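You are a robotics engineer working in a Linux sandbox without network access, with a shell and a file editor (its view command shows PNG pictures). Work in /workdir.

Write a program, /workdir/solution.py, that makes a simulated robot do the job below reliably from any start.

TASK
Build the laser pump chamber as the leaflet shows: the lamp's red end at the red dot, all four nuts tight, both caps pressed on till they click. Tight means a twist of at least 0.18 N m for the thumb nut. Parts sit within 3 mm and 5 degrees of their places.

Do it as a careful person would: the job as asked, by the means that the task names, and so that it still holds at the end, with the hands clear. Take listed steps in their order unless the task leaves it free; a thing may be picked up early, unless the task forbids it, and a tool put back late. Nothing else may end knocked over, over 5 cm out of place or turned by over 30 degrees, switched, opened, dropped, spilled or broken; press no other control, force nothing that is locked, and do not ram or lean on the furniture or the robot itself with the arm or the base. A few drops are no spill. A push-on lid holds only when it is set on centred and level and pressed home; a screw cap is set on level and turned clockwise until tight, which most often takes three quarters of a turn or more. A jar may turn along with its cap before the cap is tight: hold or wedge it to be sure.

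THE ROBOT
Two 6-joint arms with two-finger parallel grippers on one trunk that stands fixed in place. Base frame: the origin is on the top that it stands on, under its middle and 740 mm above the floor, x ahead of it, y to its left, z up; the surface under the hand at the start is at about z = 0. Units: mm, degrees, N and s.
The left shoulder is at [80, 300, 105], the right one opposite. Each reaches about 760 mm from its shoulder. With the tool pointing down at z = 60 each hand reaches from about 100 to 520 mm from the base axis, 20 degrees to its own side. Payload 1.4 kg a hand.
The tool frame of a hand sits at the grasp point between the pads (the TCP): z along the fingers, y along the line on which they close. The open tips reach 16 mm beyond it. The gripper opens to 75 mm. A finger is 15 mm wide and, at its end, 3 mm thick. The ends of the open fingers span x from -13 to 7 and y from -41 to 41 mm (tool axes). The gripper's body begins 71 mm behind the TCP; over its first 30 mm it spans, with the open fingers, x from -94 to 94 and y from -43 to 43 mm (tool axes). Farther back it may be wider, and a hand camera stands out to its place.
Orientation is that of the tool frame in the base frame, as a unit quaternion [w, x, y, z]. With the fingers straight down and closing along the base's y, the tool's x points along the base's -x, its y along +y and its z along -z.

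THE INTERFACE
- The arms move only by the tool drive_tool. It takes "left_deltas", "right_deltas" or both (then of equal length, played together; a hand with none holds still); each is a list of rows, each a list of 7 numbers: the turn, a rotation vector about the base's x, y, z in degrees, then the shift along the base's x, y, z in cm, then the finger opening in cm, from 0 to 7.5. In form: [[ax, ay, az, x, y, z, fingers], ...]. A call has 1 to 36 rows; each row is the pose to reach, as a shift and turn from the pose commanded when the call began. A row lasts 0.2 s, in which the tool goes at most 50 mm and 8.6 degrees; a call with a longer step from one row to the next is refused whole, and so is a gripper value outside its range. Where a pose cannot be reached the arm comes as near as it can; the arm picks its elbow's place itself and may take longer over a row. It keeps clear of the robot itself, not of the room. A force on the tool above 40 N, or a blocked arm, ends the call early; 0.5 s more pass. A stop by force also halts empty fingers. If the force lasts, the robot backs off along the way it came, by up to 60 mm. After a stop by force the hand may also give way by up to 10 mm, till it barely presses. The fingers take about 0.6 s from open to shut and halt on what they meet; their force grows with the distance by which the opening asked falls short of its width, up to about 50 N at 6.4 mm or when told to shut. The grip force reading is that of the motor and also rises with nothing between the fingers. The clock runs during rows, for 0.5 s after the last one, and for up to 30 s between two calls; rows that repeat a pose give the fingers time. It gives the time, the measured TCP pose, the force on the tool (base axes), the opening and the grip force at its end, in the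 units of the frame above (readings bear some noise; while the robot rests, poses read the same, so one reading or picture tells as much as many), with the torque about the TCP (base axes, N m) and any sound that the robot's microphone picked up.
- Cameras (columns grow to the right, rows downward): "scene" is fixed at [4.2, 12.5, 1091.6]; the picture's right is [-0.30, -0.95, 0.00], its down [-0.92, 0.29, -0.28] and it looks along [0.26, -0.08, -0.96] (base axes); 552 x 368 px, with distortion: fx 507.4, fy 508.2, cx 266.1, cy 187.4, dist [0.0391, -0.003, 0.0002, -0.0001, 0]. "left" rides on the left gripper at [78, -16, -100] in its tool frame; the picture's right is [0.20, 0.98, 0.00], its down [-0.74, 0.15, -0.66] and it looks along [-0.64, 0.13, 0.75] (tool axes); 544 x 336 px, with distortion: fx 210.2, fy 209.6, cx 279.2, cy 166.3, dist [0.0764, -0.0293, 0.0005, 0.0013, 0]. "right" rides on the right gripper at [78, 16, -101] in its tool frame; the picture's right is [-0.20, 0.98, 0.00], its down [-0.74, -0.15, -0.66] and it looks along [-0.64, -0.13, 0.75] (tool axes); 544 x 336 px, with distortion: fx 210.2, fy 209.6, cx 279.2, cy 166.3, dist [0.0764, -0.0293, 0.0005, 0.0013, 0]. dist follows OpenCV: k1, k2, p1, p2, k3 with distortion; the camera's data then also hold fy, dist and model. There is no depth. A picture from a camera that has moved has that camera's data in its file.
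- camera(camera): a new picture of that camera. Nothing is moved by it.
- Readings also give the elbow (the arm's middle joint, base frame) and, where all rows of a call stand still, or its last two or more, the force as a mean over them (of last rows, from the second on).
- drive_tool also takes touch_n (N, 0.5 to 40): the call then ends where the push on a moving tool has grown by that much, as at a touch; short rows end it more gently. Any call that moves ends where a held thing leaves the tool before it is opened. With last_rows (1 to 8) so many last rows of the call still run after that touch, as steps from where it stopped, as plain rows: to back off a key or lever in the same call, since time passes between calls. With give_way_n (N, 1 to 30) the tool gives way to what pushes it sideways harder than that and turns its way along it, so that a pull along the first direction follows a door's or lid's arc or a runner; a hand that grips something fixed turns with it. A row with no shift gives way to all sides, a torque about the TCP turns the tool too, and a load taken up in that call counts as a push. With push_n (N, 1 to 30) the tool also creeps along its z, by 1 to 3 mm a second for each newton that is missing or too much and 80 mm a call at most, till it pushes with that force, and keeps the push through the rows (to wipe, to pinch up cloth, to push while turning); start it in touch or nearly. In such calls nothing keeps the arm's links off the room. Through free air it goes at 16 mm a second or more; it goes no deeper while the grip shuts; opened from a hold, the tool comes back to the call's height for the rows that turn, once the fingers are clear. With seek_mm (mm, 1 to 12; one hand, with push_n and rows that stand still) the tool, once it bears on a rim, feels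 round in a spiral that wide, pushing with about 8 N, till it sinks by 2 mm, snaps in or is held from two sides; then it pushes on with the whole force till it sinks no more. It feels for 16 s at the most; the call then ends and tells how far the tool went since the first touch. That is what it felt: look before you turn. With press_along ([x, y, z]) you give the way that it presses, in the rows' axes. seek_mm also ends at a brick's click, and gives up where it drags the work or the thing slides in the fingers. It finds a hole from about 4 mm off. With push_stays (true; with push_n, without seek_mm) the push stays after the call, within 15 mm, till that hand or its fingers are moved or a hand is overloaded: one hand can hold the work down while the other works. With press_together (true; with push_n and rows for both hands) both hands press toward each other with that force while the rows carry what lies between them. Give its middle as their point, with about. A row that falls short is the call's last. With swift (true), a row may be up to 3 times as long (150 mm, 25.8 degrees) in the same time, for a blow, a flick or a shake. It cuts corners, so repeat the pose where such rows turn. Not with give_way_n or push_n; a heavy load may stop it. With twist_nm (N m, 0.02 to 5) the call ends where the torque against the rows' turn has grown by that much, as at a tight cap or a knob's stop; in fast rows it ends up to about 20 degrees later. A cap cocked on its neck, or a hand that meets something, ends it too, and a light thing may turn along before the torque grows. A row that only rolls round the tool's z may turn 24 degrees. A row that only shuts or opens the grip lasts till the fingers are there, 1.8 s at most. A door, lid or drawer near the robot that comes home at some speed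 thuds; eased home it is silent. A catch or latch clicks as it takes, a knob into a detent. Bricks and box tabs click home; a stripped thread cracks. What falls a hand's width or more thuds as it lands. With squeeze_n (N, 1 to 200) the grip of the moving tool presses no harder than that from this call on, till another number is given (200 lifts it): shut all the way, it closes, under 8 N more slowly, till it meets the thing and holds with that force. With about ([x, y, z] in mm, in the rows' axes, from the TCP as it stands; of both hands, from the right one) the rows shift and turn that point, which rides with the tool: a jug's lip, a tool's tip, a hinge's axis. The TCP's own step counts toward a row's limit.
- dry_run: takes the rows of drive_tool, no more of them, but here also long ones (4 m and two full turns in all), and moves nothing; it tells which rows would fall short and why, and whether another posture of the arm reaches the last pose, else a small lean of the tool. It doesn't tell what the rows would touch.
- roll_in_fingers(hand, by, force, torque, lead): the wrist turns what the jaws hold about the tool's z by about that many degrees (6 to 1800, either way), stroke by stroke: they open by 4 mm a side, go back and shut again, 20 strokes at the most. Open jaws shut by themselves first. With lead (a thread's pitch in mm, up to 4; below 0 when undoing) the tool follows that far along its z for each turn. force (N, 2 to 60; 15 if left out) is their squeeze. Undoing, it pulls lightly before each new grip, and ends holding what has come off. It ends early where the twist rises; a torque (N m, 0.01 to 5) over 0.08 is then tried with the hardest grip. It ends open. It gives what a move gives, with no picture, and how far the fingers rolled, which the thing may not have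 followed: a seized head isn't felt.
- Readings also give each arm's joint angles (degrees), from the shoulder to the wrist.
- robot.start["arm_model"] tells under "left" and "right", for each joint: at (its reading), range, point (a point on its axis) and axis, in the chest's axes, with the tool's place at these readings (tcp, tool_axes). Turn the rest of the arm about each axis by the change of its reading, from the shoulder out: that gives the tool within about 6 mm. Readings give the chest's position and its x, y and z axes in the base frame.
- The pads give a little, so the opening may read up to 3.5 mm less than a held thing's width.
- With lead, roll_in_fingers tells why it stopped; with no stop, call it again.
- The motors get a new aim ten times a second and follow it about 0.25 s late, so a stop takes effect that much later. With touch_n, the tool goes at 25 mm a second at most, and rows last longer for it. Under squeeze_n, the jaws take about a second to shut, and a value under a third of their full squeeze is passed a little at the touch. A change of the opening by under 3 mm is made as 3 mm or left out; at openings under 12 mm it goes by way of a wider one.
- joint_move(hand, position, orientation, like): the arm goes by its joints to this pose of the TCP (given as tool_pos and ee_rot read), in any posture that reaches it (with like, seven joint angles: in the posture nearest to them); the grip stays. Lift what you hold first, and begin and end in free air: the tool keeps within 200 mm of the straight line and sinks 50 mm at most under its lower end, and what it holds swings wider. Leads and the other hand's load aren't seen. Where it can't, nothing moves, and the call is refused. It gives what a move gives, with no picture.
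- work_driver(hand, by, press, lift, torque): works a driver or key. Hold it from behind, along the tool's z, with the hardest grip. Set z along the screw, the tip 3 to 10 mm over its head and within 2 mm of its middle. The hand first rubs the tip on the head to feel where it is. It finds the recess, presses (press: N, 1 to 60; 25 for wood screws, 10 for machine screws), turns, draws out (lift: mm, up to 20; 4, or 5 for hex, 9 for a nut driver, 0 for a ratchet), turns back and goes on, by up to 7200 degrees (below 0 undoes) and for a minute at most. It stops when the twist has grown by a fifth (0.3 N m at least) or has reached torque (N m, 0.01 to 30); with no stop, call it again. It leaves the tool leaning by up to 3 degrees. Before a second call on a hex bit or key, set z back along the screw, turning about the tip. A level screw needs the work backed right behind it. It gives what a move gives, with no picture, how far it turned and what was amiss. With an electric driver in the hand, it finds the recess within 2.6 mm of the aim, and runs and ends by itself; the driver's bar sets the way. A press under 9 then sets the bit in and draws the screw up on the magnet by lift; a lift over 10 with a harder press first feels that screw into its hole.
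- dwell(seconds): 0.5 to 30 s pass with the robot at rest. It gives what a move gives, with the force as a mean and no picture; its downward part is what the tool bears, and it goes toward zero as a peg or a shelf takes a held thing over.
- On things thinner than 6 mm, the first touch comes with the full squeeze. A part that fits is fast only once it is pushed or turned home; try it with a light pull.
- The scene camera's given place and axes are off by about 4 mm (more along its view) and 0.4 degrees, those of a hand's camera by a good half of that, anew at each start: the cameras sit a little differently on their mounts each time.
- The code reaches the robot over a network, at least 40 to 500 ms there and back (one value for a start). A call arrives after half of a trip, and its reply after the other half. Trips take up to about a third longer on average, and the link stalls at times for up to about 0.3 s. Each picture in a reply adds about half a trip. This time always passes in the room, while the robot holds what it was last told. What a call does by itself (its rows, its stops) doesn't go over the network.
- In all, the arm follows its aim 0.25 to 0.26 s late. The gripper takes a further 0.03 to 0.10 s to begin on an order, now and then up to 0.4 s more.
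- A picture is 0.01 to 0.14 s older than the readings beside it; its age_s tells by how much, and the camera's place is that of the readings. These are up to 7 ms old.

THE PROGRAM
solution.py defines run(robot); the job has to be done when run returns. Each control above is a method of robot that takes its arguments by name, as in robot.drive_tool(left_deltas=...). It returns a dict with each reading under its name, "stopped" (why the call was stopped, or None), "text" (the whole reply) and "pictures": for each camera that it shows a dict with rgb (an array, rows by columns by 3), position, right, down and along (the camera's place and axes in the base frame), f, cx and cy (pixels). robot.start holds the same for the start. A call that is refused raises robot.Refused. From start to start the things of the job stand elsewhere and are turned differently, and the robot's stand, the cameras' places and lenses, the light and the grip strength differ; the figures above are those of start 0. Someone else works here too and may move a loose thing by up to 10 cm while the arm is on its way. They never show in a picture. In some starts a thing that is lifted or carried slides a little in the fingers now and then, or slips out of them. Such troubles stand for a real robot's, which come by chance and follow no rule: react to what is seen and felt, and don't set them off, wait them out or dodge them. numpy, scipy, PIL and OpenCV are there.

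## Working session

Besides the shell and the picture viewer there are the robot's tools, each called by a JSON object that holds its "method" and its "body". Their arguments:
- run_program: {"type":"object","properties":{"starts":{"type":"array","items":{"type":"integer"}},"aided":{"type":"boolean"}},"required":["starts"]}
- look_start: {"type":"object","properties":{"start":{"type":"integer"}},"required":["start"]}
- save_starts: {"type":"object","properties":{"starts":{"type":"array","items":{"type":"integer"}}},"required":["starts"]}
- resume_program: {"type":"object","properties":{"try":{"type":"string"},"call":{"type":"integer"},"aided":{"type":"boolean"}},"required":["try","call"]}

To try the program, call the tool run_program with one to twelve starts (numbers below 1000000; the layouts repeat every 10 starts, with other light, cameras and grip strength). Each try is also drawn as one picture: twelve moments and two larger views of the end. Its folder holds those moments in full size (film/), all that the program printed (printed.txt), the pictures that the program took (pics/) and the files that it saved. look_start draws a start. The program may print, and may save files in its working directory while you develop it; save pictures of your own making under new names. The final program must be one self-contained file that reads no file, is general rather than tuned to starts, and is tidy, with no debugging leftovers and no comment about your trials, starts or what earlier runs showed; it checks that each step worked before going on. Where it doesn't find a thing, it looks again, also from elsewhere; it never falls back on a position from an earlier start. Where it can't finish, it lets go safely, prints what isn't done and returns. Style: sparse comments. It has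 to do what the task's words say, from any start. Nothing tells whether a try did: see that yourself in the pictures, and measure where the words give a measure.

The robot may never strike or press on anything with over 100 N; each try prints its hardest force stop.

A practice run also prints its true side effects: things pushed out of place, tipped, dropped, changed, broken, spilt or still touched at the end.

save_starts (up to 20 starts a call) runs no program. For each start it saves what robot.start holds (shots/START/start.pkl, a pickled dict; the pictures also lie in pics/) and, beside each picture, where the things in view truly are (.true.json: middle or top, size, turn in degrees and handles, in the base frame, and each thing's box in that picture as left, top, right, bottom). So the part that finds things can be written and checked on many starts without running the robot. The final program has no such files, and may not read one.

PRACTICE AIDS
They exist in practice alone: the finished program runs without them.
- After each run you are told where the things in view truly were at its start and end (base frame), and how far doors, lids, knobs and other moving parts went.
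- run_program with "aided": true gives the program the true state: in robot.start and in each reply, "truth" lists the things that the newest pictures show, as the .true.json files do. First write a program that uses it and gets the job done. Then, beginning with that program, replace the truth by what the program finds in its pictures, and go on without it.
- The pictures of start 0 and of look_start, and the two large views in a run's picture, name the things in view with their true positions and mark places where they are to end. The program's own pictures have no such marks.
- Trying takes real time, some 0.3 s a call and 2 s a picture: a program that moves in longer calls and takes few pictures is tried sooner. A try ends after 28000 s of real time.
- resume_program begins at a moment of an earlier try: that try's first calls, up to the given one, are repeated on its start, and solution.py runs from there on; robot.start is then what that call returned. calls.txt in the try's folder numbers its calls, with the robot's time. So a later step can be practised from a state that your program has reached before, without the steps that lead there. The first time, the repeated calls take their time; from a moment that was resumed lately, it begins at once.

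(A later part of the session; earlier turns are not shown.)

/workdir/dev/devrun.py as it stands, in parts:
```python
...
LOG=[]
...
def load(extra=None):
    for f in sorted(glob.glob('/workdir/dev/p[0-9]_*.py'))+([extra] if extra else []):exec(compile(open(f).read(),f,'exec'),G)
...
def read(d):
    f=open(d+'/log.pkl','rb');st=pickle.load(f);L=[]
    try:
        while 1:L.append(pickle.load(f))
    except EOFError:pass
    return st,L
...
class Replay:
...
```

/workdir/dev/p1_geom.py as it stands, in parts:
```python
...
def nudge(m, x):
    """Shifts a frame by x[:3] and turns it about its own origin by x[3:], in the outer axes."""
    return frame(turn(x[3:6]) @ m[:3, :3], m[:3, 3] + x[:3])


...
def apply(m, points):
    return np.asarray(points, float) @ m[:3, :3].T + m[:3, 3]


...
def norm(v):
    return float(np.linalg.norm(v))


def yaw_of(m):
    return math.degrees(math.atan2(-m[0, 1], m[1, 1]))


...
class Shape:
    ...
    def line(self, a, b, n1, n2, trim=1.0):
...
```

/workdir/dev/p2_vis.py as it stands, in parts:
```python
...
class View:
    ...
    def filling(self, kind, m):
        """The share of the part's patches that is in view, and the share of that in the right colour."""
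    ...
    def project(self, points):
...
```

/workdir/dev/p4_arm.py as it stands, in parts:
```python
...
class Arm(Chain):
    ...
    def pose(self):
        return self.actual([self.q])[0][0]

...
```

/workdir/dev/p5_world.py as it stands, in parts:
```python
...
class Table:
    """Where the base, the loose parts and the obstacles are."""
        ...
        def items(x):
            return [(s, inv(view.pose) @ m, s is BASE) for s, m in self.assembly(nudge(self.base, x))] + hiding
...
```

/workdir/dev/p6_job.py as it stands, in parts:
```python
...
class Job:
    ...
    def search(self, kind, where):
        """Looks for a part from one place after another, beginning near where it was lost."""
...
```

View /workdir/v/a.png

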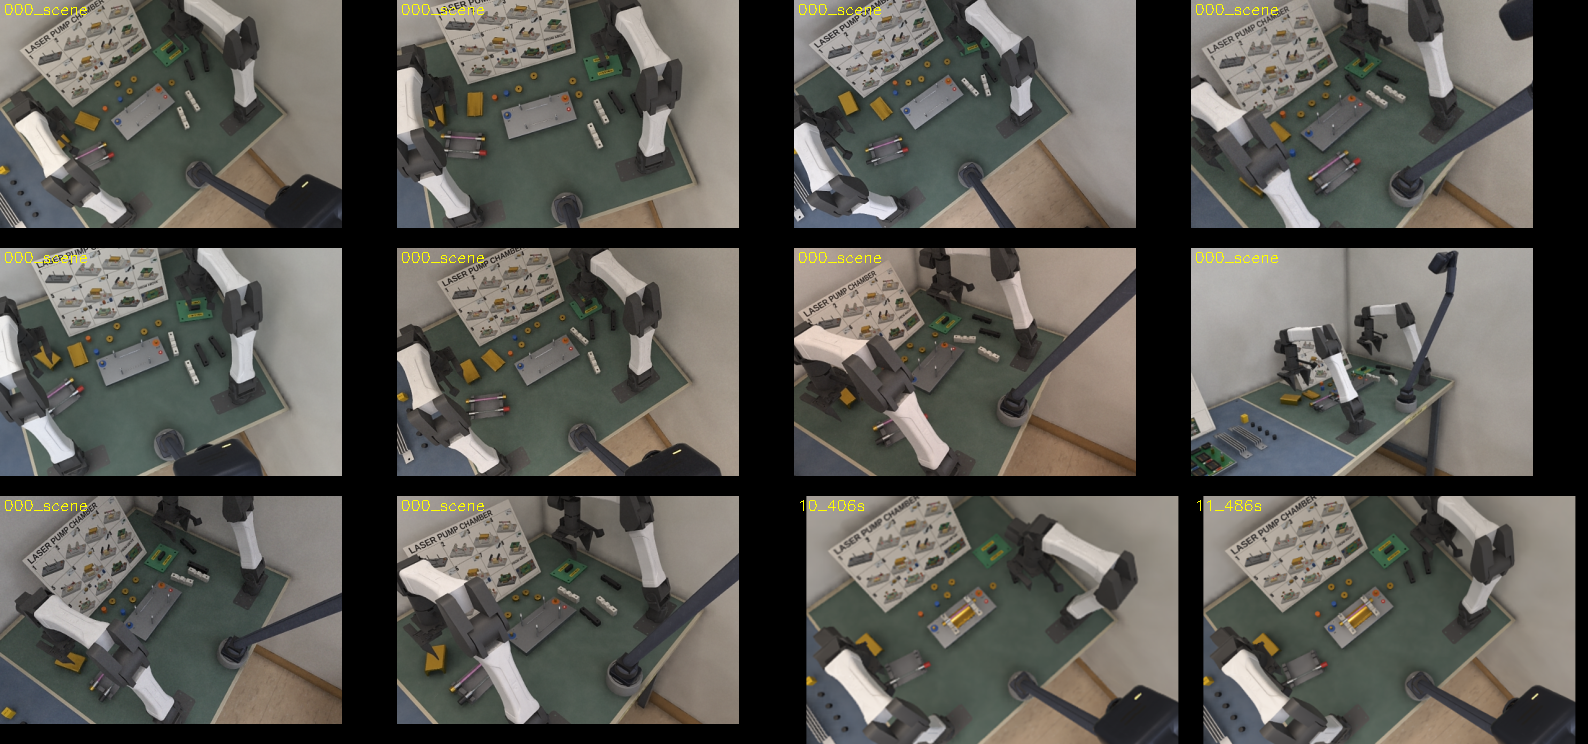

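```bash
cd /workdir && cat > dev/sv.py <<'E'
# survey replay: returns job + views
import sys;sys.path.insert(0,'/workdir/dev')
import devrun,glob,pickle
devrun.load();globals().update({k:v for k,v in devrun.G.items() if not k.startswith('__')})
def survey(d):
    devrun.N[0]=0;devrun.LOG.clear();R=devrun.Replay(d);job=Job(R);V=[]
    scan=Table.scan;Table.scan=lambda s,v,*a:V.append(v)
    try:job.survey()
    finally:Table.scan=scan
    return job,V,R
E
cat > /tmp/w.py <<'E'
exec(open('/workdir/dev/sv.py').read())
ims=[]
for s in (18,0,2):
    job,V,R=survey(f'runs/019_start{s}')
    acc=[]
    for v in V:
        pts=np.mgrid[-50:760:2,-560:560:2,0:1].transpose(3,1,2,0)[0].astype(float)
        p=apply(inv(v.pose),pts);px=v.project(p).astype(np.float32);px[(p[...,2]<30)]=-9
        im=cv2.remap(np.where(v.free[...,None],v.image,np.nan).astype(np.float32),px,None,cv2.INTER_NEAREST,borderValue=(np.nan,)*3)
        d=np.linalg.norm(p,axis=2);d[np.isnan(im[...,0])]=1e9;acc.append((d,im))
    i=np.argmin([a[0] for a in acc],0);im=np.nan_to_num(np.take_along_axis(np.array([a[1] for a in acc]),i[None,...,None],0)[0])
    im=(im*1.4).clip(0,255).astype(np.uint8)[::-1,::-1,::-1].copy()
    for y in (-450,400):cv2.line(im,((560-y)//2,0),((560-y)//2,60),(0,0,255));cv2.line(im,((560-y)//2,340),((560-y)//2,400),(0,0,255))
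    ims.append(im)
    if s==18:
        for v in V[9:]:
            camera=inv(v.pose)
            for g in v.search(LAMP,at(0,0,20),3):
                x,share=v.fit(lambda x:[(LAMP.shape,camera@nudge(g,x),True)],[5,5,1.5,.3,.3,6],(6,4,3,2))
                print(v.pose[:3,3],g[:3,3],yaw_of(g),share,v.filling(LAMP,camera@nudge(g,x)),x)
            print('  red',(v.colours['red']&v.free).sum())
cv2.imwrite('v/a.png',np.hstack(ims))
E
OMP_NUM_THREADS=1 python3 /tmp/w.py
```

```text
[259.71  34.96 208.48] [524.  61.  20.] -0.0 0.4700411096501448 (np.float64(0.19230769230769232), np.float64(0.0)) [ 6.97  1.17 -0.41 -0.03  0.   -0.24]
[259.71  34.96 208.48] [524.  97.  20.] 180.0 0.4826239156324258 (np.float64(0.24358974358974358), np.float64(0.0)) [ 5.1  -1.02 -0.09 -0.02  0.   -4.29]
[259.71  34.96 208.48] [359. 238.  20.] -72.00000000000001 0.17436853709725642 (np.float64(1.0), np.float64(0.520756847171405)) [ 1.08 -1.32  0.41 -0.    0.   -0.27]
  red 1198
[294.04 -21.7  207.31] [359. 229.  20.] -78.0 0.28971481117095743 (np.float64(0.6845238095238094), np.float64(0.7884054131822916)) [-0.57  2.6   0.31  0.   -0.01  0.64]
[294.04 -21.7  207.31] [302. 169.  20.] -5.999999999999997 0.2436703973559297 (np.float64(1.0), np.float64(0.0)) [-2.19 -3.22  0.31  0.01 -0.    1.17]
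[294.04 -21.7  207.31] [341. 157.  20.] -132.0 0.27496527703886253 (np.float64(1.0), np.float64(0.43406578937733753)) [ 1.09 -0.7   0.07 -0.   -0.   -1.22]
  red 404
  red 99
  red 173
  red 13
  red 46
  red 47
[163.53 243.19 239.57] [353. 271.  20.] -12.000000000000032 0.5420348202600807 (np.float64(0.0), np.float64(0.0)) [-3.2  -0.69 -0.76 -0.03  0.01 -0.19]
[163.53 243.19 239.57] [314. 265.  20.] 29.999999999999996 0.22552314180426325 (np.float64(0.0), np.float64(0.0)) [ 0.51 -0.72 -0.11 -0.   -0.    0.33]
  red 205
[154.43 118.5  229.9 ] [296. 289.  20.] 156.0 0.39934107002617175 (np.float64(0.9940476190476191), np.float64(0.0)) [ 1.27  0.23 -2.52 -0.32  0.14  2.17]
[154.43 118.5  229.9 ] [ 290. -101.   20.] -102.00000000000003 0.2335907760375925 (np.float64(0.1282051282051282), np.float64(0.0)) [-1.84 -0.47 -0.03 -0.   -0.    1.52]
[154.43 118.5  229.9 ] [515. 130.  20.] -0.0 0.42887013589586764 (np.float64(0.24358974358974358), np.float64(0.0)) [ 4.25  4.48  1.52 -0.02 -0.    5.06]
  red 353
```

View /workdir/v/a.png

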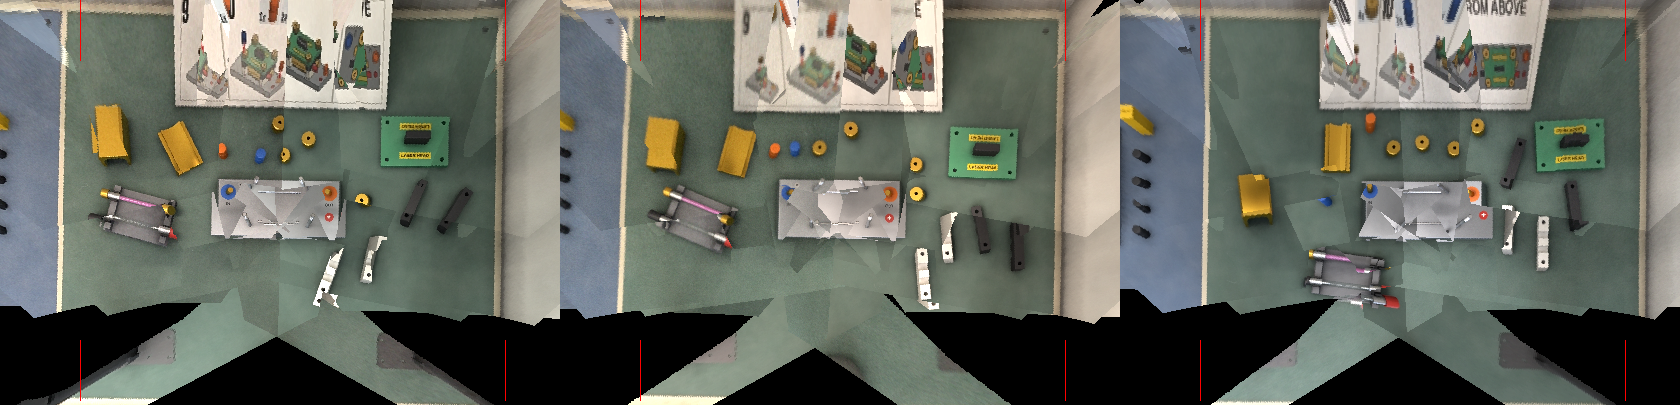

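```bash
cd /workdir && python3 - <<'E'
import cv2,numpy as np,glob
ims=[]
for n in ('0292','0297','0321','0345','0364','0369','0396','0448'):
    im=cv2.imread(glob.glob(f'/tmp/shots/{n}*')[0]);ims.append(cv2.resize(im[290:450,455:625],None,fx=2.2,fy=2.2,interpolation=cv2.INTER_CUBIC).astype(float)*1.5)
cv2.imwrite('v/a.png',np.vstack([np.hstack(ims[:4]),np.hstack(ims[4:])]).clip(0,255))
E
```

```text
[ WARN:0@0.116] global loadsave.cpp:1063 imwrite_ Unsupported depth image for selected encoder is fallbacked to CV_8U.
```

View /workdir/v/a.png

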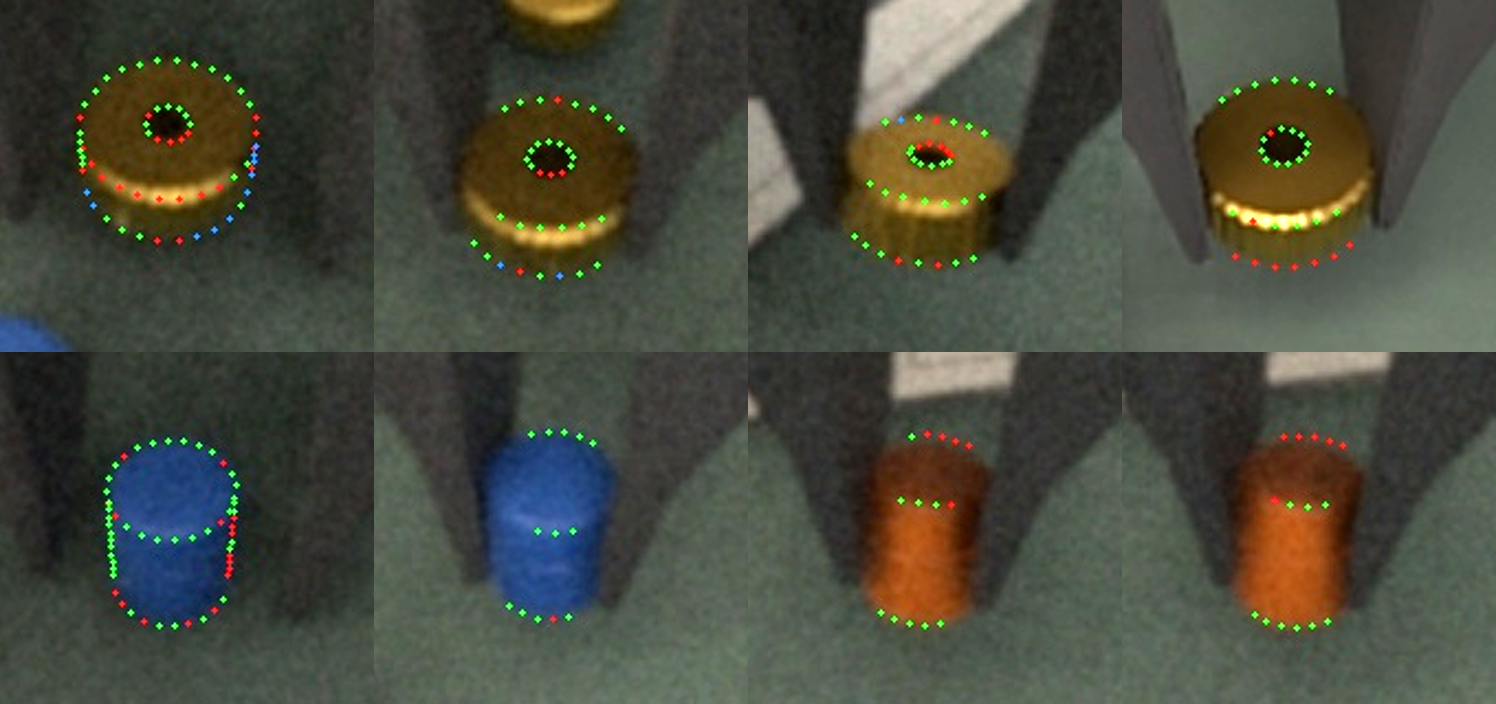

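```bash
cd /workdir && wc -l dev/p?_*.py && cat dev/p1_geom.py
```

```text
  359 dev/p1_geom.py
  178 dev/p2_vis.py
   89 dev/p3_kin.py
  153 dev/p4_arm.py
  166 dev/p5_world.py
  424 dev/p6_job.py
 1369 total
"""Assembles the laser pump chamber with two arms, guided by their hand cameras.

Every part has an edge model that is fitted to the pictures. The base plate serves as the
reference from which the errors of the arms' own pose readings are learnt.
"""
import collections
import copy
import functools
import itertools
import math

import cv2
import numpy as np
from scipy.optimize import least_squares
from scipy.spatial import ConvexHull
from scipy.spatial.transform import Rotation

UP = np.array([0.0, 0.0, 1.0])
DOWN = np.diag([-1.0, 1.0, -1.0, 1.0])


# ---------------------------------------------------------------- frames

def frame(rot=np.eye(3), pos=(0, 0, 0)):
    m = np.eye(4)
    m[:3, :3], m[:3, 3] = rot, pos
    return m


def turn(degrees):
    return cv2.Rodrigues(np.radians(np.asarray(degrees, float)))[0]


def angles(rot):
    return Rotation.from_matrix(rot).as_rotvec(degrees=True)


def twist(x):
    return frame(turn(x[3:6]), x[:3])


def at(x, y, z=0.0, yaw=0.0):
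    return twist([x, y, z, 0, 0, yaw])


def nudge(m, x):
    """Shifts a frame by x[:3] and turns it about its own origin by x[3:], in the outer axes."""
    return frame(turn(x[3:6]) @ m[:3, :3], m[:3, 3] + x[:3])


def offset(a, b):
    """The nudge that takes frame a to frame b."""
    return np.concatenate([b[..., :3, 3] - a[..., :3, 3],
                           angles(b[..., :3, :3] @ a[..., :3, :3].swapaxes(-1, -2))], -1)


def raised(m, dz):
    return at(0, 0, dz) @ m


def tilt(m):
    return math.degrees(math.acos(np.clip(m[2, 2], -1, 1)))


def inv(m):
    return frame(m[:3, :3].T, -m[:3, :3].T @ m[:3, 3])


def apply(m, points):
    return np.asarray(points, float) @ m[:3, :3].T + m[:3, 3]


def unit(v):
    v = np.asarray(v, float)
    return v / np.maximum(np.linalg.norm(v, axis=-1, keepdims=True), 1e-9)


def norm(v):
    return float(np.linalg.norm(v))


def yaw_of(m):
    return math.degrees(math.atan2(-m[0, 1], m[1, 1]))


def corners(lo, hi):
    return np.array(list(itertools.product(*zip(lo, hi))), float)


def tool_pose(x, y, z, yaw=0.0, pitch=0.0):
    """Fingers down; yaw 0 closes along y, and pitch swings the tips away from the camera."""
    return at(x, y, z, yaw) @ twist([0, 0, 0, 0, -pitch, 0]) @ DOWN


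# ---------------------------------------------------------------- shapes

class Shape:
    """Sampled edges for fitting, and convex solids for occlusion and clearance."""

    def __init__(self, step=3.0):
        self.step = step
        self.samples = np.zeros((0, 12))  # point, tangent, normals of the two faces
        self.tubes, self.solids = [], []
        self.corners = np.zeros((0, 3))

    def line(self, a, b, n1, n2, trim=1.0):
        a, b = np.array(a, float), np.array(b, float)
        length = norm(b - a)
        if length > 2 * trim + 0.2:
            n = max(1, round(length / self.step))
            ts = (trim + (length - 2 * trim) * (np.arange(n) + 0.5) / n) / length
            self.samples = np.vstack([self.samples] + [np.r_[a + (b - a) * t, unit(b - a), n1, n2] for t in ts])
        return self

    def ring(self, centre, radius, n, axis=UP, rim=False):
        spokes = self.spokes(axis, n)
        rows = [np.r_[centre + radius * e, np.cross(axis, e), axis, e if rim else axis] for e in spokes]
        self.samples = np.vstack([self.samples] + rows)
        return self

    @staticmethod
    def spokes(axis, n):
        u = unit(np.cross(axis, [0.3, 0.5, 0.81]))
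        t = np.arange(n) * 2 * math.pi / n
        return np.outer(np.cos(t), u) + np.outer(np.sin(t), np.cross(axis, u))

    def solid(self, points):
        points = np.array(points, float)
        self.solids.append((np.unique(ConvexHull(points).equations.round(4), axis=0), points))
        self.corners = np.vstack([self.corners, points])
        return self

    def block(self, lo, hi):
        return self.solid(corners(lo, hi))

    def cylinder(self, a, b, radius, ends=(True, True), n=20, opaque=True):
        a, b = np.array(a, float), np.array(b, float)
        axis = unit(b - a)
        for end, sign, shown in zip((a, b), (-1, 1), ends):
            if shown:
                self.ring(end, radius, n, sign * axis, rim=True)
        self.tubes.append((a + axis, b - axis, radius, max(2, round(norm(b - a) / self.step))))
        if opaque:
            self.solid([end + radius * e for end in (a, b) for e in self.spokes(axis, 12)])
        return self

    def prism(self, profile, half, smooth=()):
        """Edges of an (x, z) profile, given anticlockwise, drawn out along y."""
        points = np.array([(x, 0, z) for x, z in profile], float)
        along = unit(np.roll(points, -1, 0) - points)
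        normals = np.c_[along[:, 2], np.zeros(len(points)), -along[:, 0]]
        y = np.array([0, 1.0, 0])
        for i, p in enumerate(points):
            j = (i + 1) % len(points)
            if i not in smooth:
                self.line(p - half * y, p + half * y, normals[i - 1], normals[i])
            for s in (-1, 1):
                self.line(p + s * half * y, points[j] + s * half * y, normals[i], s * y,
                          0 if i in smooth or j in smooth else 1)
        return self

    def box(self, x, y, z0, z1):
        return self.prism([(-x, z0), (x, z0), (x, z1), (-x, z1)], y).block((-x, -y, z0), (x, y, z1))

    def edges(self, eye):
        """Points and tangents of the edges that can be seen from eye."""
        s = self.samples
        to_eye = unit(eye - s[:, :3])
        s = s[np.maximum((to_eye * s[:, 6:9]).sum(1), (to_eye * s[:, 9:]).sum(1)) > 0.08]
        points, tangents = [s[:, :3]], [s[:, 3:6]]
        for a, b, radius, n in self.tubes:
            axis = unit(b - a)
            out = eye - a - axis * ((eye - a) @ axis)
            k = radius / max(norm(out), 1e-6)
            for side in (-1, 1) if k < 0.9 else ():
                rim = radius * (unit(out) * k + side * np.cross(axis, unit(out)) * math.sqrt(1 - k * k))
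                points.append(a + rim + np.outer((np.arange(n) + 0.5) / n, b - a))
                tangents.append(np.tile(axis, (n, 1)))
        points, tangents = np.vstack(points), np.vstack(tangents)
        seen = ~self.hides(eye, points, -0.35)
        return points[seen], tangents[seen]

    def hides(self, eye, points, grow):
        hidden = np.zeros(len(points), bool)
        for planes, _ in self.solids:
            rate = (points - eye) @ planes[:, :3].T
            t = (grow - planes[:, :3] @ eye - planes[:, 3]) / np.where(np.abs(rate) < 1e-9, 1e-9, rate)
            enter, leave = np.where(rate < 0, t, 0).max(1), np.where(rate >= 0, t, 1).min(1)
            hidden |= np.maximum(enter, 0) < np.minimum(leave, 1)
        return hidden


# Base frame: the middle of the plate's top. Parts stand on their origin; tubes lie through theirs.
PLATE, STUD_TOP, THREAD_FOOT, PORT_TOP = 20.2, 59.2, 46.6, 14.0
STUDS = [(36, -54), (-36, 54), (36, 54), (-36, -54)]
SPOTS = {'blue': (30, 107, 0), 'orange': (30, -107, 0), 'red': (-13, -107, 0)}


def base_shape():
    s = Shape(4).block((-54.5, -124.5, -PLATE), (54.5, 124.5, -1.25))
    for e in (-1, 1):
        s.line((54.5 * e, -124.5, -1.25), (54.5 * e, 124.5, -1.25), (e, 0, 0), UP)
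        s.line((-54.5, 124.5 * e, -1.25), (54.5, 124.5 * e, -1.25), (0, e, 0), UP)
        s.ring((30, 107 * e, 0), 13.85, 28).ring((44, 85 * e, 0), 1.65, 8)
        s.cylinder((30, 107 * e, 0), (30, 107 * e, 13.8), 3.9, (False, True), 12)
    for x, y in STUDS:
        s.cylinder((x, y, 0), (x, y, STUD_TOP - 1), 2.95, (False, False))
        s.ring((x, y, STUD_TOP), 1.9, 10, rim=True)
    return s.ring(SPOTS['red'], 7.87, 24)


def bar_shape(height, notched_top):
    level, sign = (height, -1) if notched_top else (0, 1)
    notches = [(c - 6.5 * math.cos(t), level + sign * 6.5 * math.sin(t))
               for c in (-13, 13) for t in np.linspace(0, math.pi, 7)]
    if notched_top:
        profile, first = [(-46, 0), (46, 0), (46, height)] + notches[::-1] + [(-46, height)], 4
    else:
        profile, first = [(-46, 0)] + notches + [(46, 0), (46, height), (-46, height)], 2
    s = Shape(2.5).prism(profile, 9, [first + i + j for i in (0, 7) for j in range(5)])
    s.block((-46, -9, 0 if notched_top else 6.5), (46, 9, height - 6.5 if notched_top else height))
    for a, b in ((-46, -19.5), (-6.5, 6.5), (19.5, 46)):
        s.block((a, -9, 0), (b, 9, height))
    return s.ring((-36, 0, height), 3.5, 14).ring((36, 0, height), 3.5, 14)


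def cover_shape():
    s = Shape(3).box(48, 66, 0, 7.8).box(6.6, 21.6, 7.8, 25.3)
    for x, y in STUDS:
        s.ring((x, y, 7.8), 3.7, 14)
    for e in (-1, 1):
        label = [(22 * e, -30.1, 7.8), (34.1 * e, -30.1, 7.8), (34.1 * e, 30.1, 7.8), (22 * e, 30.1, 7.8)]
        for i in range(4):
            s.line(label[i - 1], label[i], UP, UP)
    return s


def flat_shape():
    trough = [(20.7 * t, 8.7 + 5.4 * t * t) for t in np.linspace(1, -1, 7)]
    s = Shape(3).prism([(-27, 0), (27, 0), (27, 10), (20.7, 10)] + trough + [(-20.7, 10), (-27, 10)], 44, range(5, 10))
    for e in (-1, 1):
        s.block((20.7 * e, -44, 0), (27 * e, 44, 10))
        s.solid([(x * e, y, z) for x, z in ((0, 0), (0, 8.2), (20.7, 13), (20.7, 0)) for y in (-44, 44)])
    return s


def arch_shape():
    inner = [(-21.4, 0), (-21.4, 14), (-18.4, 21.2), (-11.3, 24.2)]
    outer = [(27, 0), (27, 26.7), (23.6, 30.4)]
    profile = inner + [(-x, z) for x, z in inner[::-1]] + outer + [(-x, z) for x, z in outer[::-1]]
    s = Shape(3).prism(profile, 44, range(1, 7))
    s.solid([(x * e, y, z) for e in (-1, 1) for x, z in [(27, 24.2)] + outer[1:] for y in (-44, 44)])
    return s.block((21.4, -44, 0), (27, 44, 24.2)).block((-21.4, -44, 0), (-27, 44, 24.2))


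def tube_shape(half, core):
    s = Shape(2.5)
    for e in (-1, 1):
        s.cylinder((0, 64.7 * e, 0), (0, half * e, 0), 8.45)
        s.cylinder((0, 42.6 * e, 0), (0, 64.7 * e, 0), 5.95, (True, False))
    return s.cylinder((0, -42.6, 0), (0, 42.6, 0), core, (False, False))


def nut_shape():
    s = Shape(2).cylinder((0, 0, 4), (0, 0, 14.6), 12.8, n=28).ring((0, 0, 15), 3.2, 12)
    return s.cylinder((0, 0, 0), (0, 0, 4), 6.5, (False, False))


def cap_shape():
    return Shape(2).cylinder((0, 0, 0), (0, 0, 22), 8.9, n=24)


def finger_edges(gap):
    """The outline of both fingers as a hand camera sees it while they are wide open."""
    s = Shape(2.5)
    outline = [(6.27, 23.26, -48.98), (6.45, 7.49, -11.45), (6.13, 2.88, 15.8), (6.38, 0.1, 15.78), None,
               (1.72, 0.26, 16.42), (-4.62, 0.1, 15.94), (-17.46, 0.14, 1.88), (-47.9, 2.2, -31.5)]
    for e in (-1, 1):
        for a, b in zip(outline, outline[1:]):
            if a and b:
                s.line(*((np.array([a, b]) + [0, gap / 2, 0]) * [1, e, 1]), (1, 0, 0), (1, 0, 0), 0.8)
    return s


def hand_solids(gap):
    """Convex pieces of the gripper, in the tool frame."""
    levels = [(16.2, -4.8, 3), (-10, -28.5, 7.5), (-52, -66, 25.5), (-71, -66, 25.5)]
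    pieces = [[(x, e * (gap / 2 + y), z) for z, back, thick in pair for x in (back, 6.8) for y in (0, thick)]
              for e in (-1, 1) for pair in zip(levels, levels[1:])]
    pieces.append(corners((-80, -56, -68), (14, 56, -130)))
    return np.array(pieces, float)


def cloud(pieces, spacing):
    """Points all over the faces of six-sided pieces, each given by its corners."""
    points = []
    for piece in np.reshape(pieces, (-1, 2, 2, 2, 3)):
        counts = [2 + int(np.linalg.norm(np.diff(piece, axis=i), axis=-1).max() / spacing) for i in range(3)]
        u, v, w = (g.reshape(-1, 1) for g in np.meshgrid(*(np.linspace(0, 1, n) for n in counts)))
        weights = np.hstack([a * b * c for a in (1 - u, u) for b in (1 - v, v) for c in (1 - w, w)])
        points.append(weights[(weights == 0).any(1)] @ piece.reshape(8, 3))
    return np.vstack(points)


@functools.lru_cache(None)
def hand_points(gap):
    body = [corners((-94, -56, -67), (14, 56, -70)), corners((14, -42, -72), (104, 42, -75))]
    return np.vstack([cloud(hand_solids(gap)[:-1], 6), cloud(body, 7)])


# ---------------------------------------------------------------- parts

class Kind:
    """What is known of a sort of part.

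    patches: boxes inside it, each of one colour. grips: where the fingertips go, the hand's yaw
    and the width. catches: heights over its seat at which it may catch. axis: the one that it is round about.
    """

    def __init__(self, name, shape, patches, grips, catches, axis=None, two_way=True, squeeze=45, depth=0):
        self.name, self.shape, self.grips, self.catches = name, shape, grips, catches
        self.axis, self.squeeze, self.entry, self.depth = axis, squeeze, catches[0], depth
        self.patches = [(colour, corners(lo, hi)) for colour, lo, hi in patches]
        self.spins = [at(0, 0, 0, a) for a in range(0, 360, 15 if axis == 2 else 180 if two_way else 360)]
        self.points = cloud([corners(shape.corners.min(0), shape.corners.max(0))], 8)

    def align(self, pose, like):
        """Of all the frames that describe this pose, the one nearest to another."""
        poses = [pose @ spin for spin in self.spins]
        if self.axis is not None:
            i, j = (self.axis + 1) % 3, (self.axis + 2) % 3
            for k, m in enumerate(poses):
                r = m[:3, :3].T @ like[:3, :3]
                spin = math.degrees(math.atan2(r[j, i] - r[i, j], r[i, i] + r[j, j]))
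                poses[k] = m @ frame(turn(spin * np.eye(3)[self.axis]))
        return min(poses, key=lambda m: norm(offset(m, like)[3:]))


SADDLE = Kind('saddle', bar_shape(24, True), [('white', (-45, -8, 20), (45, 8, 24))],
              [((x, 0, 7), 0, 18) for x in (0, -20, 20)], (STUD_TOP, THREAD_FOOT))
CLAMP = Kind('clamp', bar_shape(18, False), [('black', (-45, -8, 3), (45, 8, 17))],
             [((39, 0, 4), 0, 18), ((37, 0, 4), 0, 18)], (STUD_TOP - 24, THREAD_FOOT - 24))
FLAT = Kind('flat reflector', flat_shape(), [('gold', (-26, -43, 2), (26, 43, 10))],
            [((0, y, 3.5), 90, 54) for y in (0, 8, 16, -8, -16)], (24,))
ARCH = Kind('arched reflector', arch_shape(), [('gold', (-26, -43, 20), (26, 43, 28))],
            [((0, y, 14), 90, 54) for y in (0, 8, -8)], (21, 14))
ROD = Kind('laser rod', tube_shape(76, 3.3),
           [('pink', (-3, -41, 0), (3, 41, 0))] + [('gold', (-7, 66 * e, -2), (7, 75 * e, 2)) for e in (-1, 1)],
           [((0, y, -5), 90, 10) for y in (0, 10, -10)], (8,), axis=1, squeeze=20)
LAMP = Kind('lamp', tube_shape(86, 5),
            [('red', (-7, -85, -2), (7, -66, 2)), ('grey', (-5, -64, -1), (5, -44, 1)), ('grey', (-5, 44, -1), (5, 64, 1))],
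            [((0, y, -5), 90, 10) for y in (0, 10, -10)], (8,), axis=1, two_way=False, squeeze=20)
COVER = Kind('cover', cover_shape(), [('green', (-47, -65, 2), (47, 65, 8))],
             [((0, 0, 11), 0, 44), ((0, 0, 11), 90, 14)], (STUD_TOP - 42, THREAD_FOOT - 42))
NUT = Kind('thumb nut', nut_shape(), [('gold', (-10, -10, 6), (10, 10, 14))], [((0, 0, 3), 0, 26)], (STUD_TOP - 50,),
           axis=2, depth=5)
CAPS = {colour: Kind(colour + ' cap', cap_shape(), [(colour, (-7, -7, 2), (7, 7, 21))], [((0, 0, 6), 0, 18)],
                     (PORT_TOP,), axis=2, depth=4) for colour in ('blue', 'orange')}
BASE = base_shape()
```

```bash
cd /workdir && cat dev/p2_vis.py
```

```text
# ---------------------------------------------------------------- pictures

CELL = 3
GRID = np.mgrid[110:600:CELL, -500:460:CELL, 0:1].transpose(3, 1, 2, 0)[0].astype(float)


class View:
    """One picture of a hand camera. Frames given to its methods are in the camera's axes."""

    def __init__(self, picture):
        self.image = picture['rgb'].astype(np.float32)
        self.focal = np.array([picture['f'], picture.get('fy', picture['f'])])
        self.centre = np.array([picture['cx'], picture['cy']])
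        self.dist = np.array(picture.get('dist', np.zeros(5)), float)
        self.free = np.zeros(self.image.shape[:2], bool)
        self.free[3:-3, 3:-3] = True
        self.pose = self.colours = None

    def classify(self, grey):
        """Sorts the pixels by colour, given how a grey as bright as the table looks."""
        f = np.log(cv2.GaussianBlur(self.image, (0, 0), 0.8) + 4) - grey
        light, a, b = f.mean(2), f[..., 0] - f[..., 1], f[..., 2] - f[..., 1]
        plain = np.hypot(a, b) < 0.13
        self.colours = {
            'white': plain & (light > 0.55), 'grey': plain & (a > -0.07) & (light > -0.2),
            'black': (light < -0.42) & (a > -0.1) & (a < 0.15) & (b > -0.15),
            'gold': (a > -0.05) & (a < 0.2 - 0.25 * b) & (b < -0.42), 'orange': (a > 0.2 - 0.25 * b) & (b < -0.45),
            'red': (a > 0.55) & (b > -0.4), 'pink': (a > 0.12) & (b > 0.08),
            'blue': (a < -0.3) & (b > 0.42), 'green': (a < -0.32) & (b < -0.14)}

    def blobs(self, colour, z):
        _, _, stats, middles = cv2.connectedComponentsWithStats((self.colours[colour] & self.free).astype(np.uint8))
        middles = middles[1:][stats[1:, 4] > 50]
        return self.on_level(middles, z) if len(middles) else []

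    def from_above(self, layer, z):
        """A layer of the picture laid onto the table's grid at height z; 0.4 where nothing is seen."""
        points = apply(inv(self.pose), GRID + z * UP).astype(np.float32)
        pixels = self.project(points).astype(np.float32)
        pixels[(points[..., 2] < 30) | ((points * points).sum(2) > 430 ** 2)] = -9
        return cv2.remap(np.where(self.free, layer, 0.4).astype(np.float32), pixels, None, cv2.INTER_LINEAR,
                         borderValue=0.4)

    def search(self, kind, lie, count):
        """The likeliest places for a part that lies on the table like the frame lie."""
        if (self.colours[kind.patches[0][0]] & self.free).sum() < 40:
            return []
        boxes = [apply(lie, box) for _, box in kind.patches]
        maps = [np.minimum(*(self.from_above(self.colours[colour], z) for z in (box[:, 2].min(), box[:, 2].max())))
                for (colour, _), box in zip(kind.patches, boxes)]
        cells = np.argwhere(cv2.blur(maps[0], (2, 2)) > 0.7)
        if len(cells) < 4:
            return []
        half = int(np.linalg.norm(np.vstack(boxes)[:, :2], axis=1).max() / CELL) + 5
        window = tuple(slice(max(lo - 2 * half, 0), hi + 2 * half) for lo, hi in zip(cells.min(0), cells.max(0)))
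        grid = GRID[window]
        yaws = np.arange(0, 360 / (len(kind.spins) if abs(lie[2, 2]) > 0.9 else 1), 15 if half < 13 else 6)
        scores = np.zeros((len(yaws),) + grid.shape[:2], np.float32)
        for score, yaw in zip(scores, yaws):
            for layer, box in zip(maps, boxes):
                inner = np.zeros((2 * half + 1,) * 2, np.uint8)
                hull = cv2.convexHull((8 * (apply(at(0, 0, 0, yaw), box)[:, 1::-1] / CELL + half)).astype(np.int32))
                cv2.fillConvexPoly(inner, hull, 1, shift=3)
                band = cv2.dilate(inner, None, iterations=3) - cv2.dilate(inner, None)
                score += cv2.filter2D(layer[window], -1, inner / inner.sum() - band / band.sum()) / len(maps)
        found, best = [], scores.max(0)
        while len(found) < count and best.max() > 0.35:
            i, j = np.unravel_index(best.argmax(), best.shape)
            found.append(at(*grid[i, j], yaws[scores[:, i, j].argmax()]) @ lie)
            best[np.linalg.norm(grid - grid[i, j], axis=2) < 18] = 0
        return found

    def filling(self, kind, m):
        """The share of the part's patches that is in view, and the share of that in the right colour."""
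        seen, right = [], []
        for colour, box in kind.patches:
            points = apply(m, cloud([box], 4))
            pixels = self.project(points)
            free = self.lookup(self.free, pixels) & (points[:, 2] > 15)
            seen.append(free.mean())
            right.append((self.lookup(self.colours[colour], pixels) & free).mean())
        return min(seen[0], np.mean(seen)), min(right[0] / (seen[0] + 1e-6), sum(right) / (sum(seen) + 1e-6))

    def hide(self, shape, m):
        self.free &= ~self.silhouette([points for _, points in shape.solids], m, 2)

    def project(self, points):
        z = np.maximum(points[..., 2], 1e-3)
        x, y = points[..., 0] / z, points[..., 1] / z
        r = np.minimum(x * x + y * y, 2.6)
        k1, k2, p1, p2, k3 = self.dist
        g = 1 + r * (k1 + r * (k2 + r * k3))
        return np.stack([x * g + 2 * p1 * x * y + p2 * (r + 2 * x * x),
                         y * g + p1 * (r + 2 * y * y) + 2 * p2 * x * y], -1) * self.focal + self.centre

    def on_level(self, pixels, z):
        """Where the rays through these pixels meet a level plane, in the world."""
        k = np.array([[self.focal[0], 0, self.centre[0]], [0, self.focal[1], self.centre[1]], [0, 0, 1]])
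        flat = cv2.undistortPoints(np.array(pixels, float).reshape(-1, 1, 2), k, self.dist).reshape(-1, 2)
        rays = np.c_[flat, np.ones(len(flat))] @ self.pose[:3, :3].T
        return self.pose[:3, 3] + rays * ((z - self.pose[2, 3]) / np.minimum(rays[:, 2:], -1e-3))

    def lookup(self, layer, pixels):
        h, w = self.free.shape
        i = np.clip(pixels.round(), 0, [w - 1, h - 1]).astype(int)
        return layer[i[..., 1], i[..., 0]]

    def silhouette(self, pieces, m, grow=0):
        mask = np.zeros(self.free.shape, np.uint8)
        for points in pieces:
            points = apply(m, points)
            if points[:, 2].max() > 10:
                points[:, 2] = np.maximum(points[:, 2], 10)
                hull = cv2.convexHull((8 * self.project(points).clip(-3000, 3000)).astype(np.int32))
                cv2.fillConvexPoly(mask, hull, 1, shift=3)
        return (cv2.dilate(mask, np.ones((2 * grow + 1,) * 2, np.uint8)) if grow else mask) > 0

    def outline(self, shape, m, others=()):
        """The shape's visible edge points, their pixels and their normals in the picture."""
        points, tangents = shape.edges(inv(m)[:3, 3])
        seen = apply(m, points)
        pixels = self.project(seen)
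        step = self.project(apply(m, points + 0.2 * tangents)) - pixels
        ok = self.lookup(self.free, pixels) & (seen[:, 2] > 15)
        ok &= np.linalg.norm(step, axis=1) * seen[:, 2] > 0.05 * self.focal[0]
        for other, pose in others:
            back = inv(pose)
            ok[ok] = ~other.hides(back[:3, 3], apply(back, seen[ok]), -0.1)
        step = unit(step[ok])
        return points[ok], pixels[ok], np.c_[-step[:, 1], step[:, 0]]

    def snap(self, pixels, normals, reach):
        """Distance along each normal to the likeliest image edge, and a weight for it."""
        k = np.arange(-reach - 1.5, reach + 1.6, 0.5)
        grid = pixels[:, None] + normals[:, None] * k[:, None]
        along = np.c_[normals[:, 1], -normals[:, 0]][:, None]
        line = sum(cv2.remap(self.image, (grid + a * along).astype(np.float32), None, cv2.INTER_CUBIC,
                             borderMode=cv2.BORDER_REPLICATE) for a in (-1.2, 0, 1.2)) / 3
        slope = np.linalg.norm(line[:, 3:-1] + line[:, 4:] - line[:, :-4] - line[:, 1:-3], axis=2) / 2
        before, mid, after, k = slope[:, :-2], slope[:, 1:-1], slope[:, 2:], k[3:-3]
        score = ((mid >= before) & (mid > after)) * mid / (mid + 25) * np.exp(-0.5 * (k / (0.7 * reach)) ** 2)
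        rows, i = np.arange(len(pixels)), score.argmax(1)
        a, b, c = before[rows, i], mid[rows, i], after[rows, i]
        found = score.max(1) > 0
        return found * (k[i] + 0.25 * (a - c) / np.minimum(a - 2 * b + c, -1e-6)), found * b * b / (b * b + 144)

    def fit(self, items, sigma, reaches=(5, 3, 2, 2), start=None):
        """Finds the parameters x, near zero by sigma, that lay the models' edges on the picture's.

        items(x) gives (shape, frame, fitted) for each model; those not fitted only hide others.
        Returns x and the share of the edge points that match.
        """
        sigma = np.array(sigma, float)
        x = np.zeros(len(sigma)) if start is None else np.array(start, float)
        share = 0.0
        for reach in reaches:
            now = items(x)
            varied = [items(x + d) for d in 0.01 * np.eye(len(x))]
            rows = []
            for i, (shape, m, fitted) in enumerate(now):
                if fitted:
                    points, pixels, normals = self.outline(shape, m, [o[:2] for o in now[:i] + now[i + 1:]])
                    if len(points):
                        moved = np.array([self.project(apply(v[i][1], points)) - pixels for v in varied])
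                        rows.append((100 * (moved * normals).sum(2).T, *self.snap(pixels, normals, reach)))
            if sum(len(r[0]) for r in rows) < 12:
                return x, 0.0
            jac, error, weight = (np.concatenate(a) for a in zip(*rows))
            step = np.zeros(len(x))
            for scale in np.geomspace(reach / 2, max(0.45, reach / 5), 5):
                w = weight / (1 + ((error - jac @ step) / scale) ** 2) ** 2 / 0.36
                step = np.linalg.solve(jac.T @ (jac * w[:, None]) + np.diag(sigma ** -2),
                                       jac.T @ (w * error) - x / sigma ** 2)
            x = x + step
            share = float((weight * np.exp(-0.5 * ((error - jac @ step) / 0.7) ** 2)).mean())
        return x, share
```

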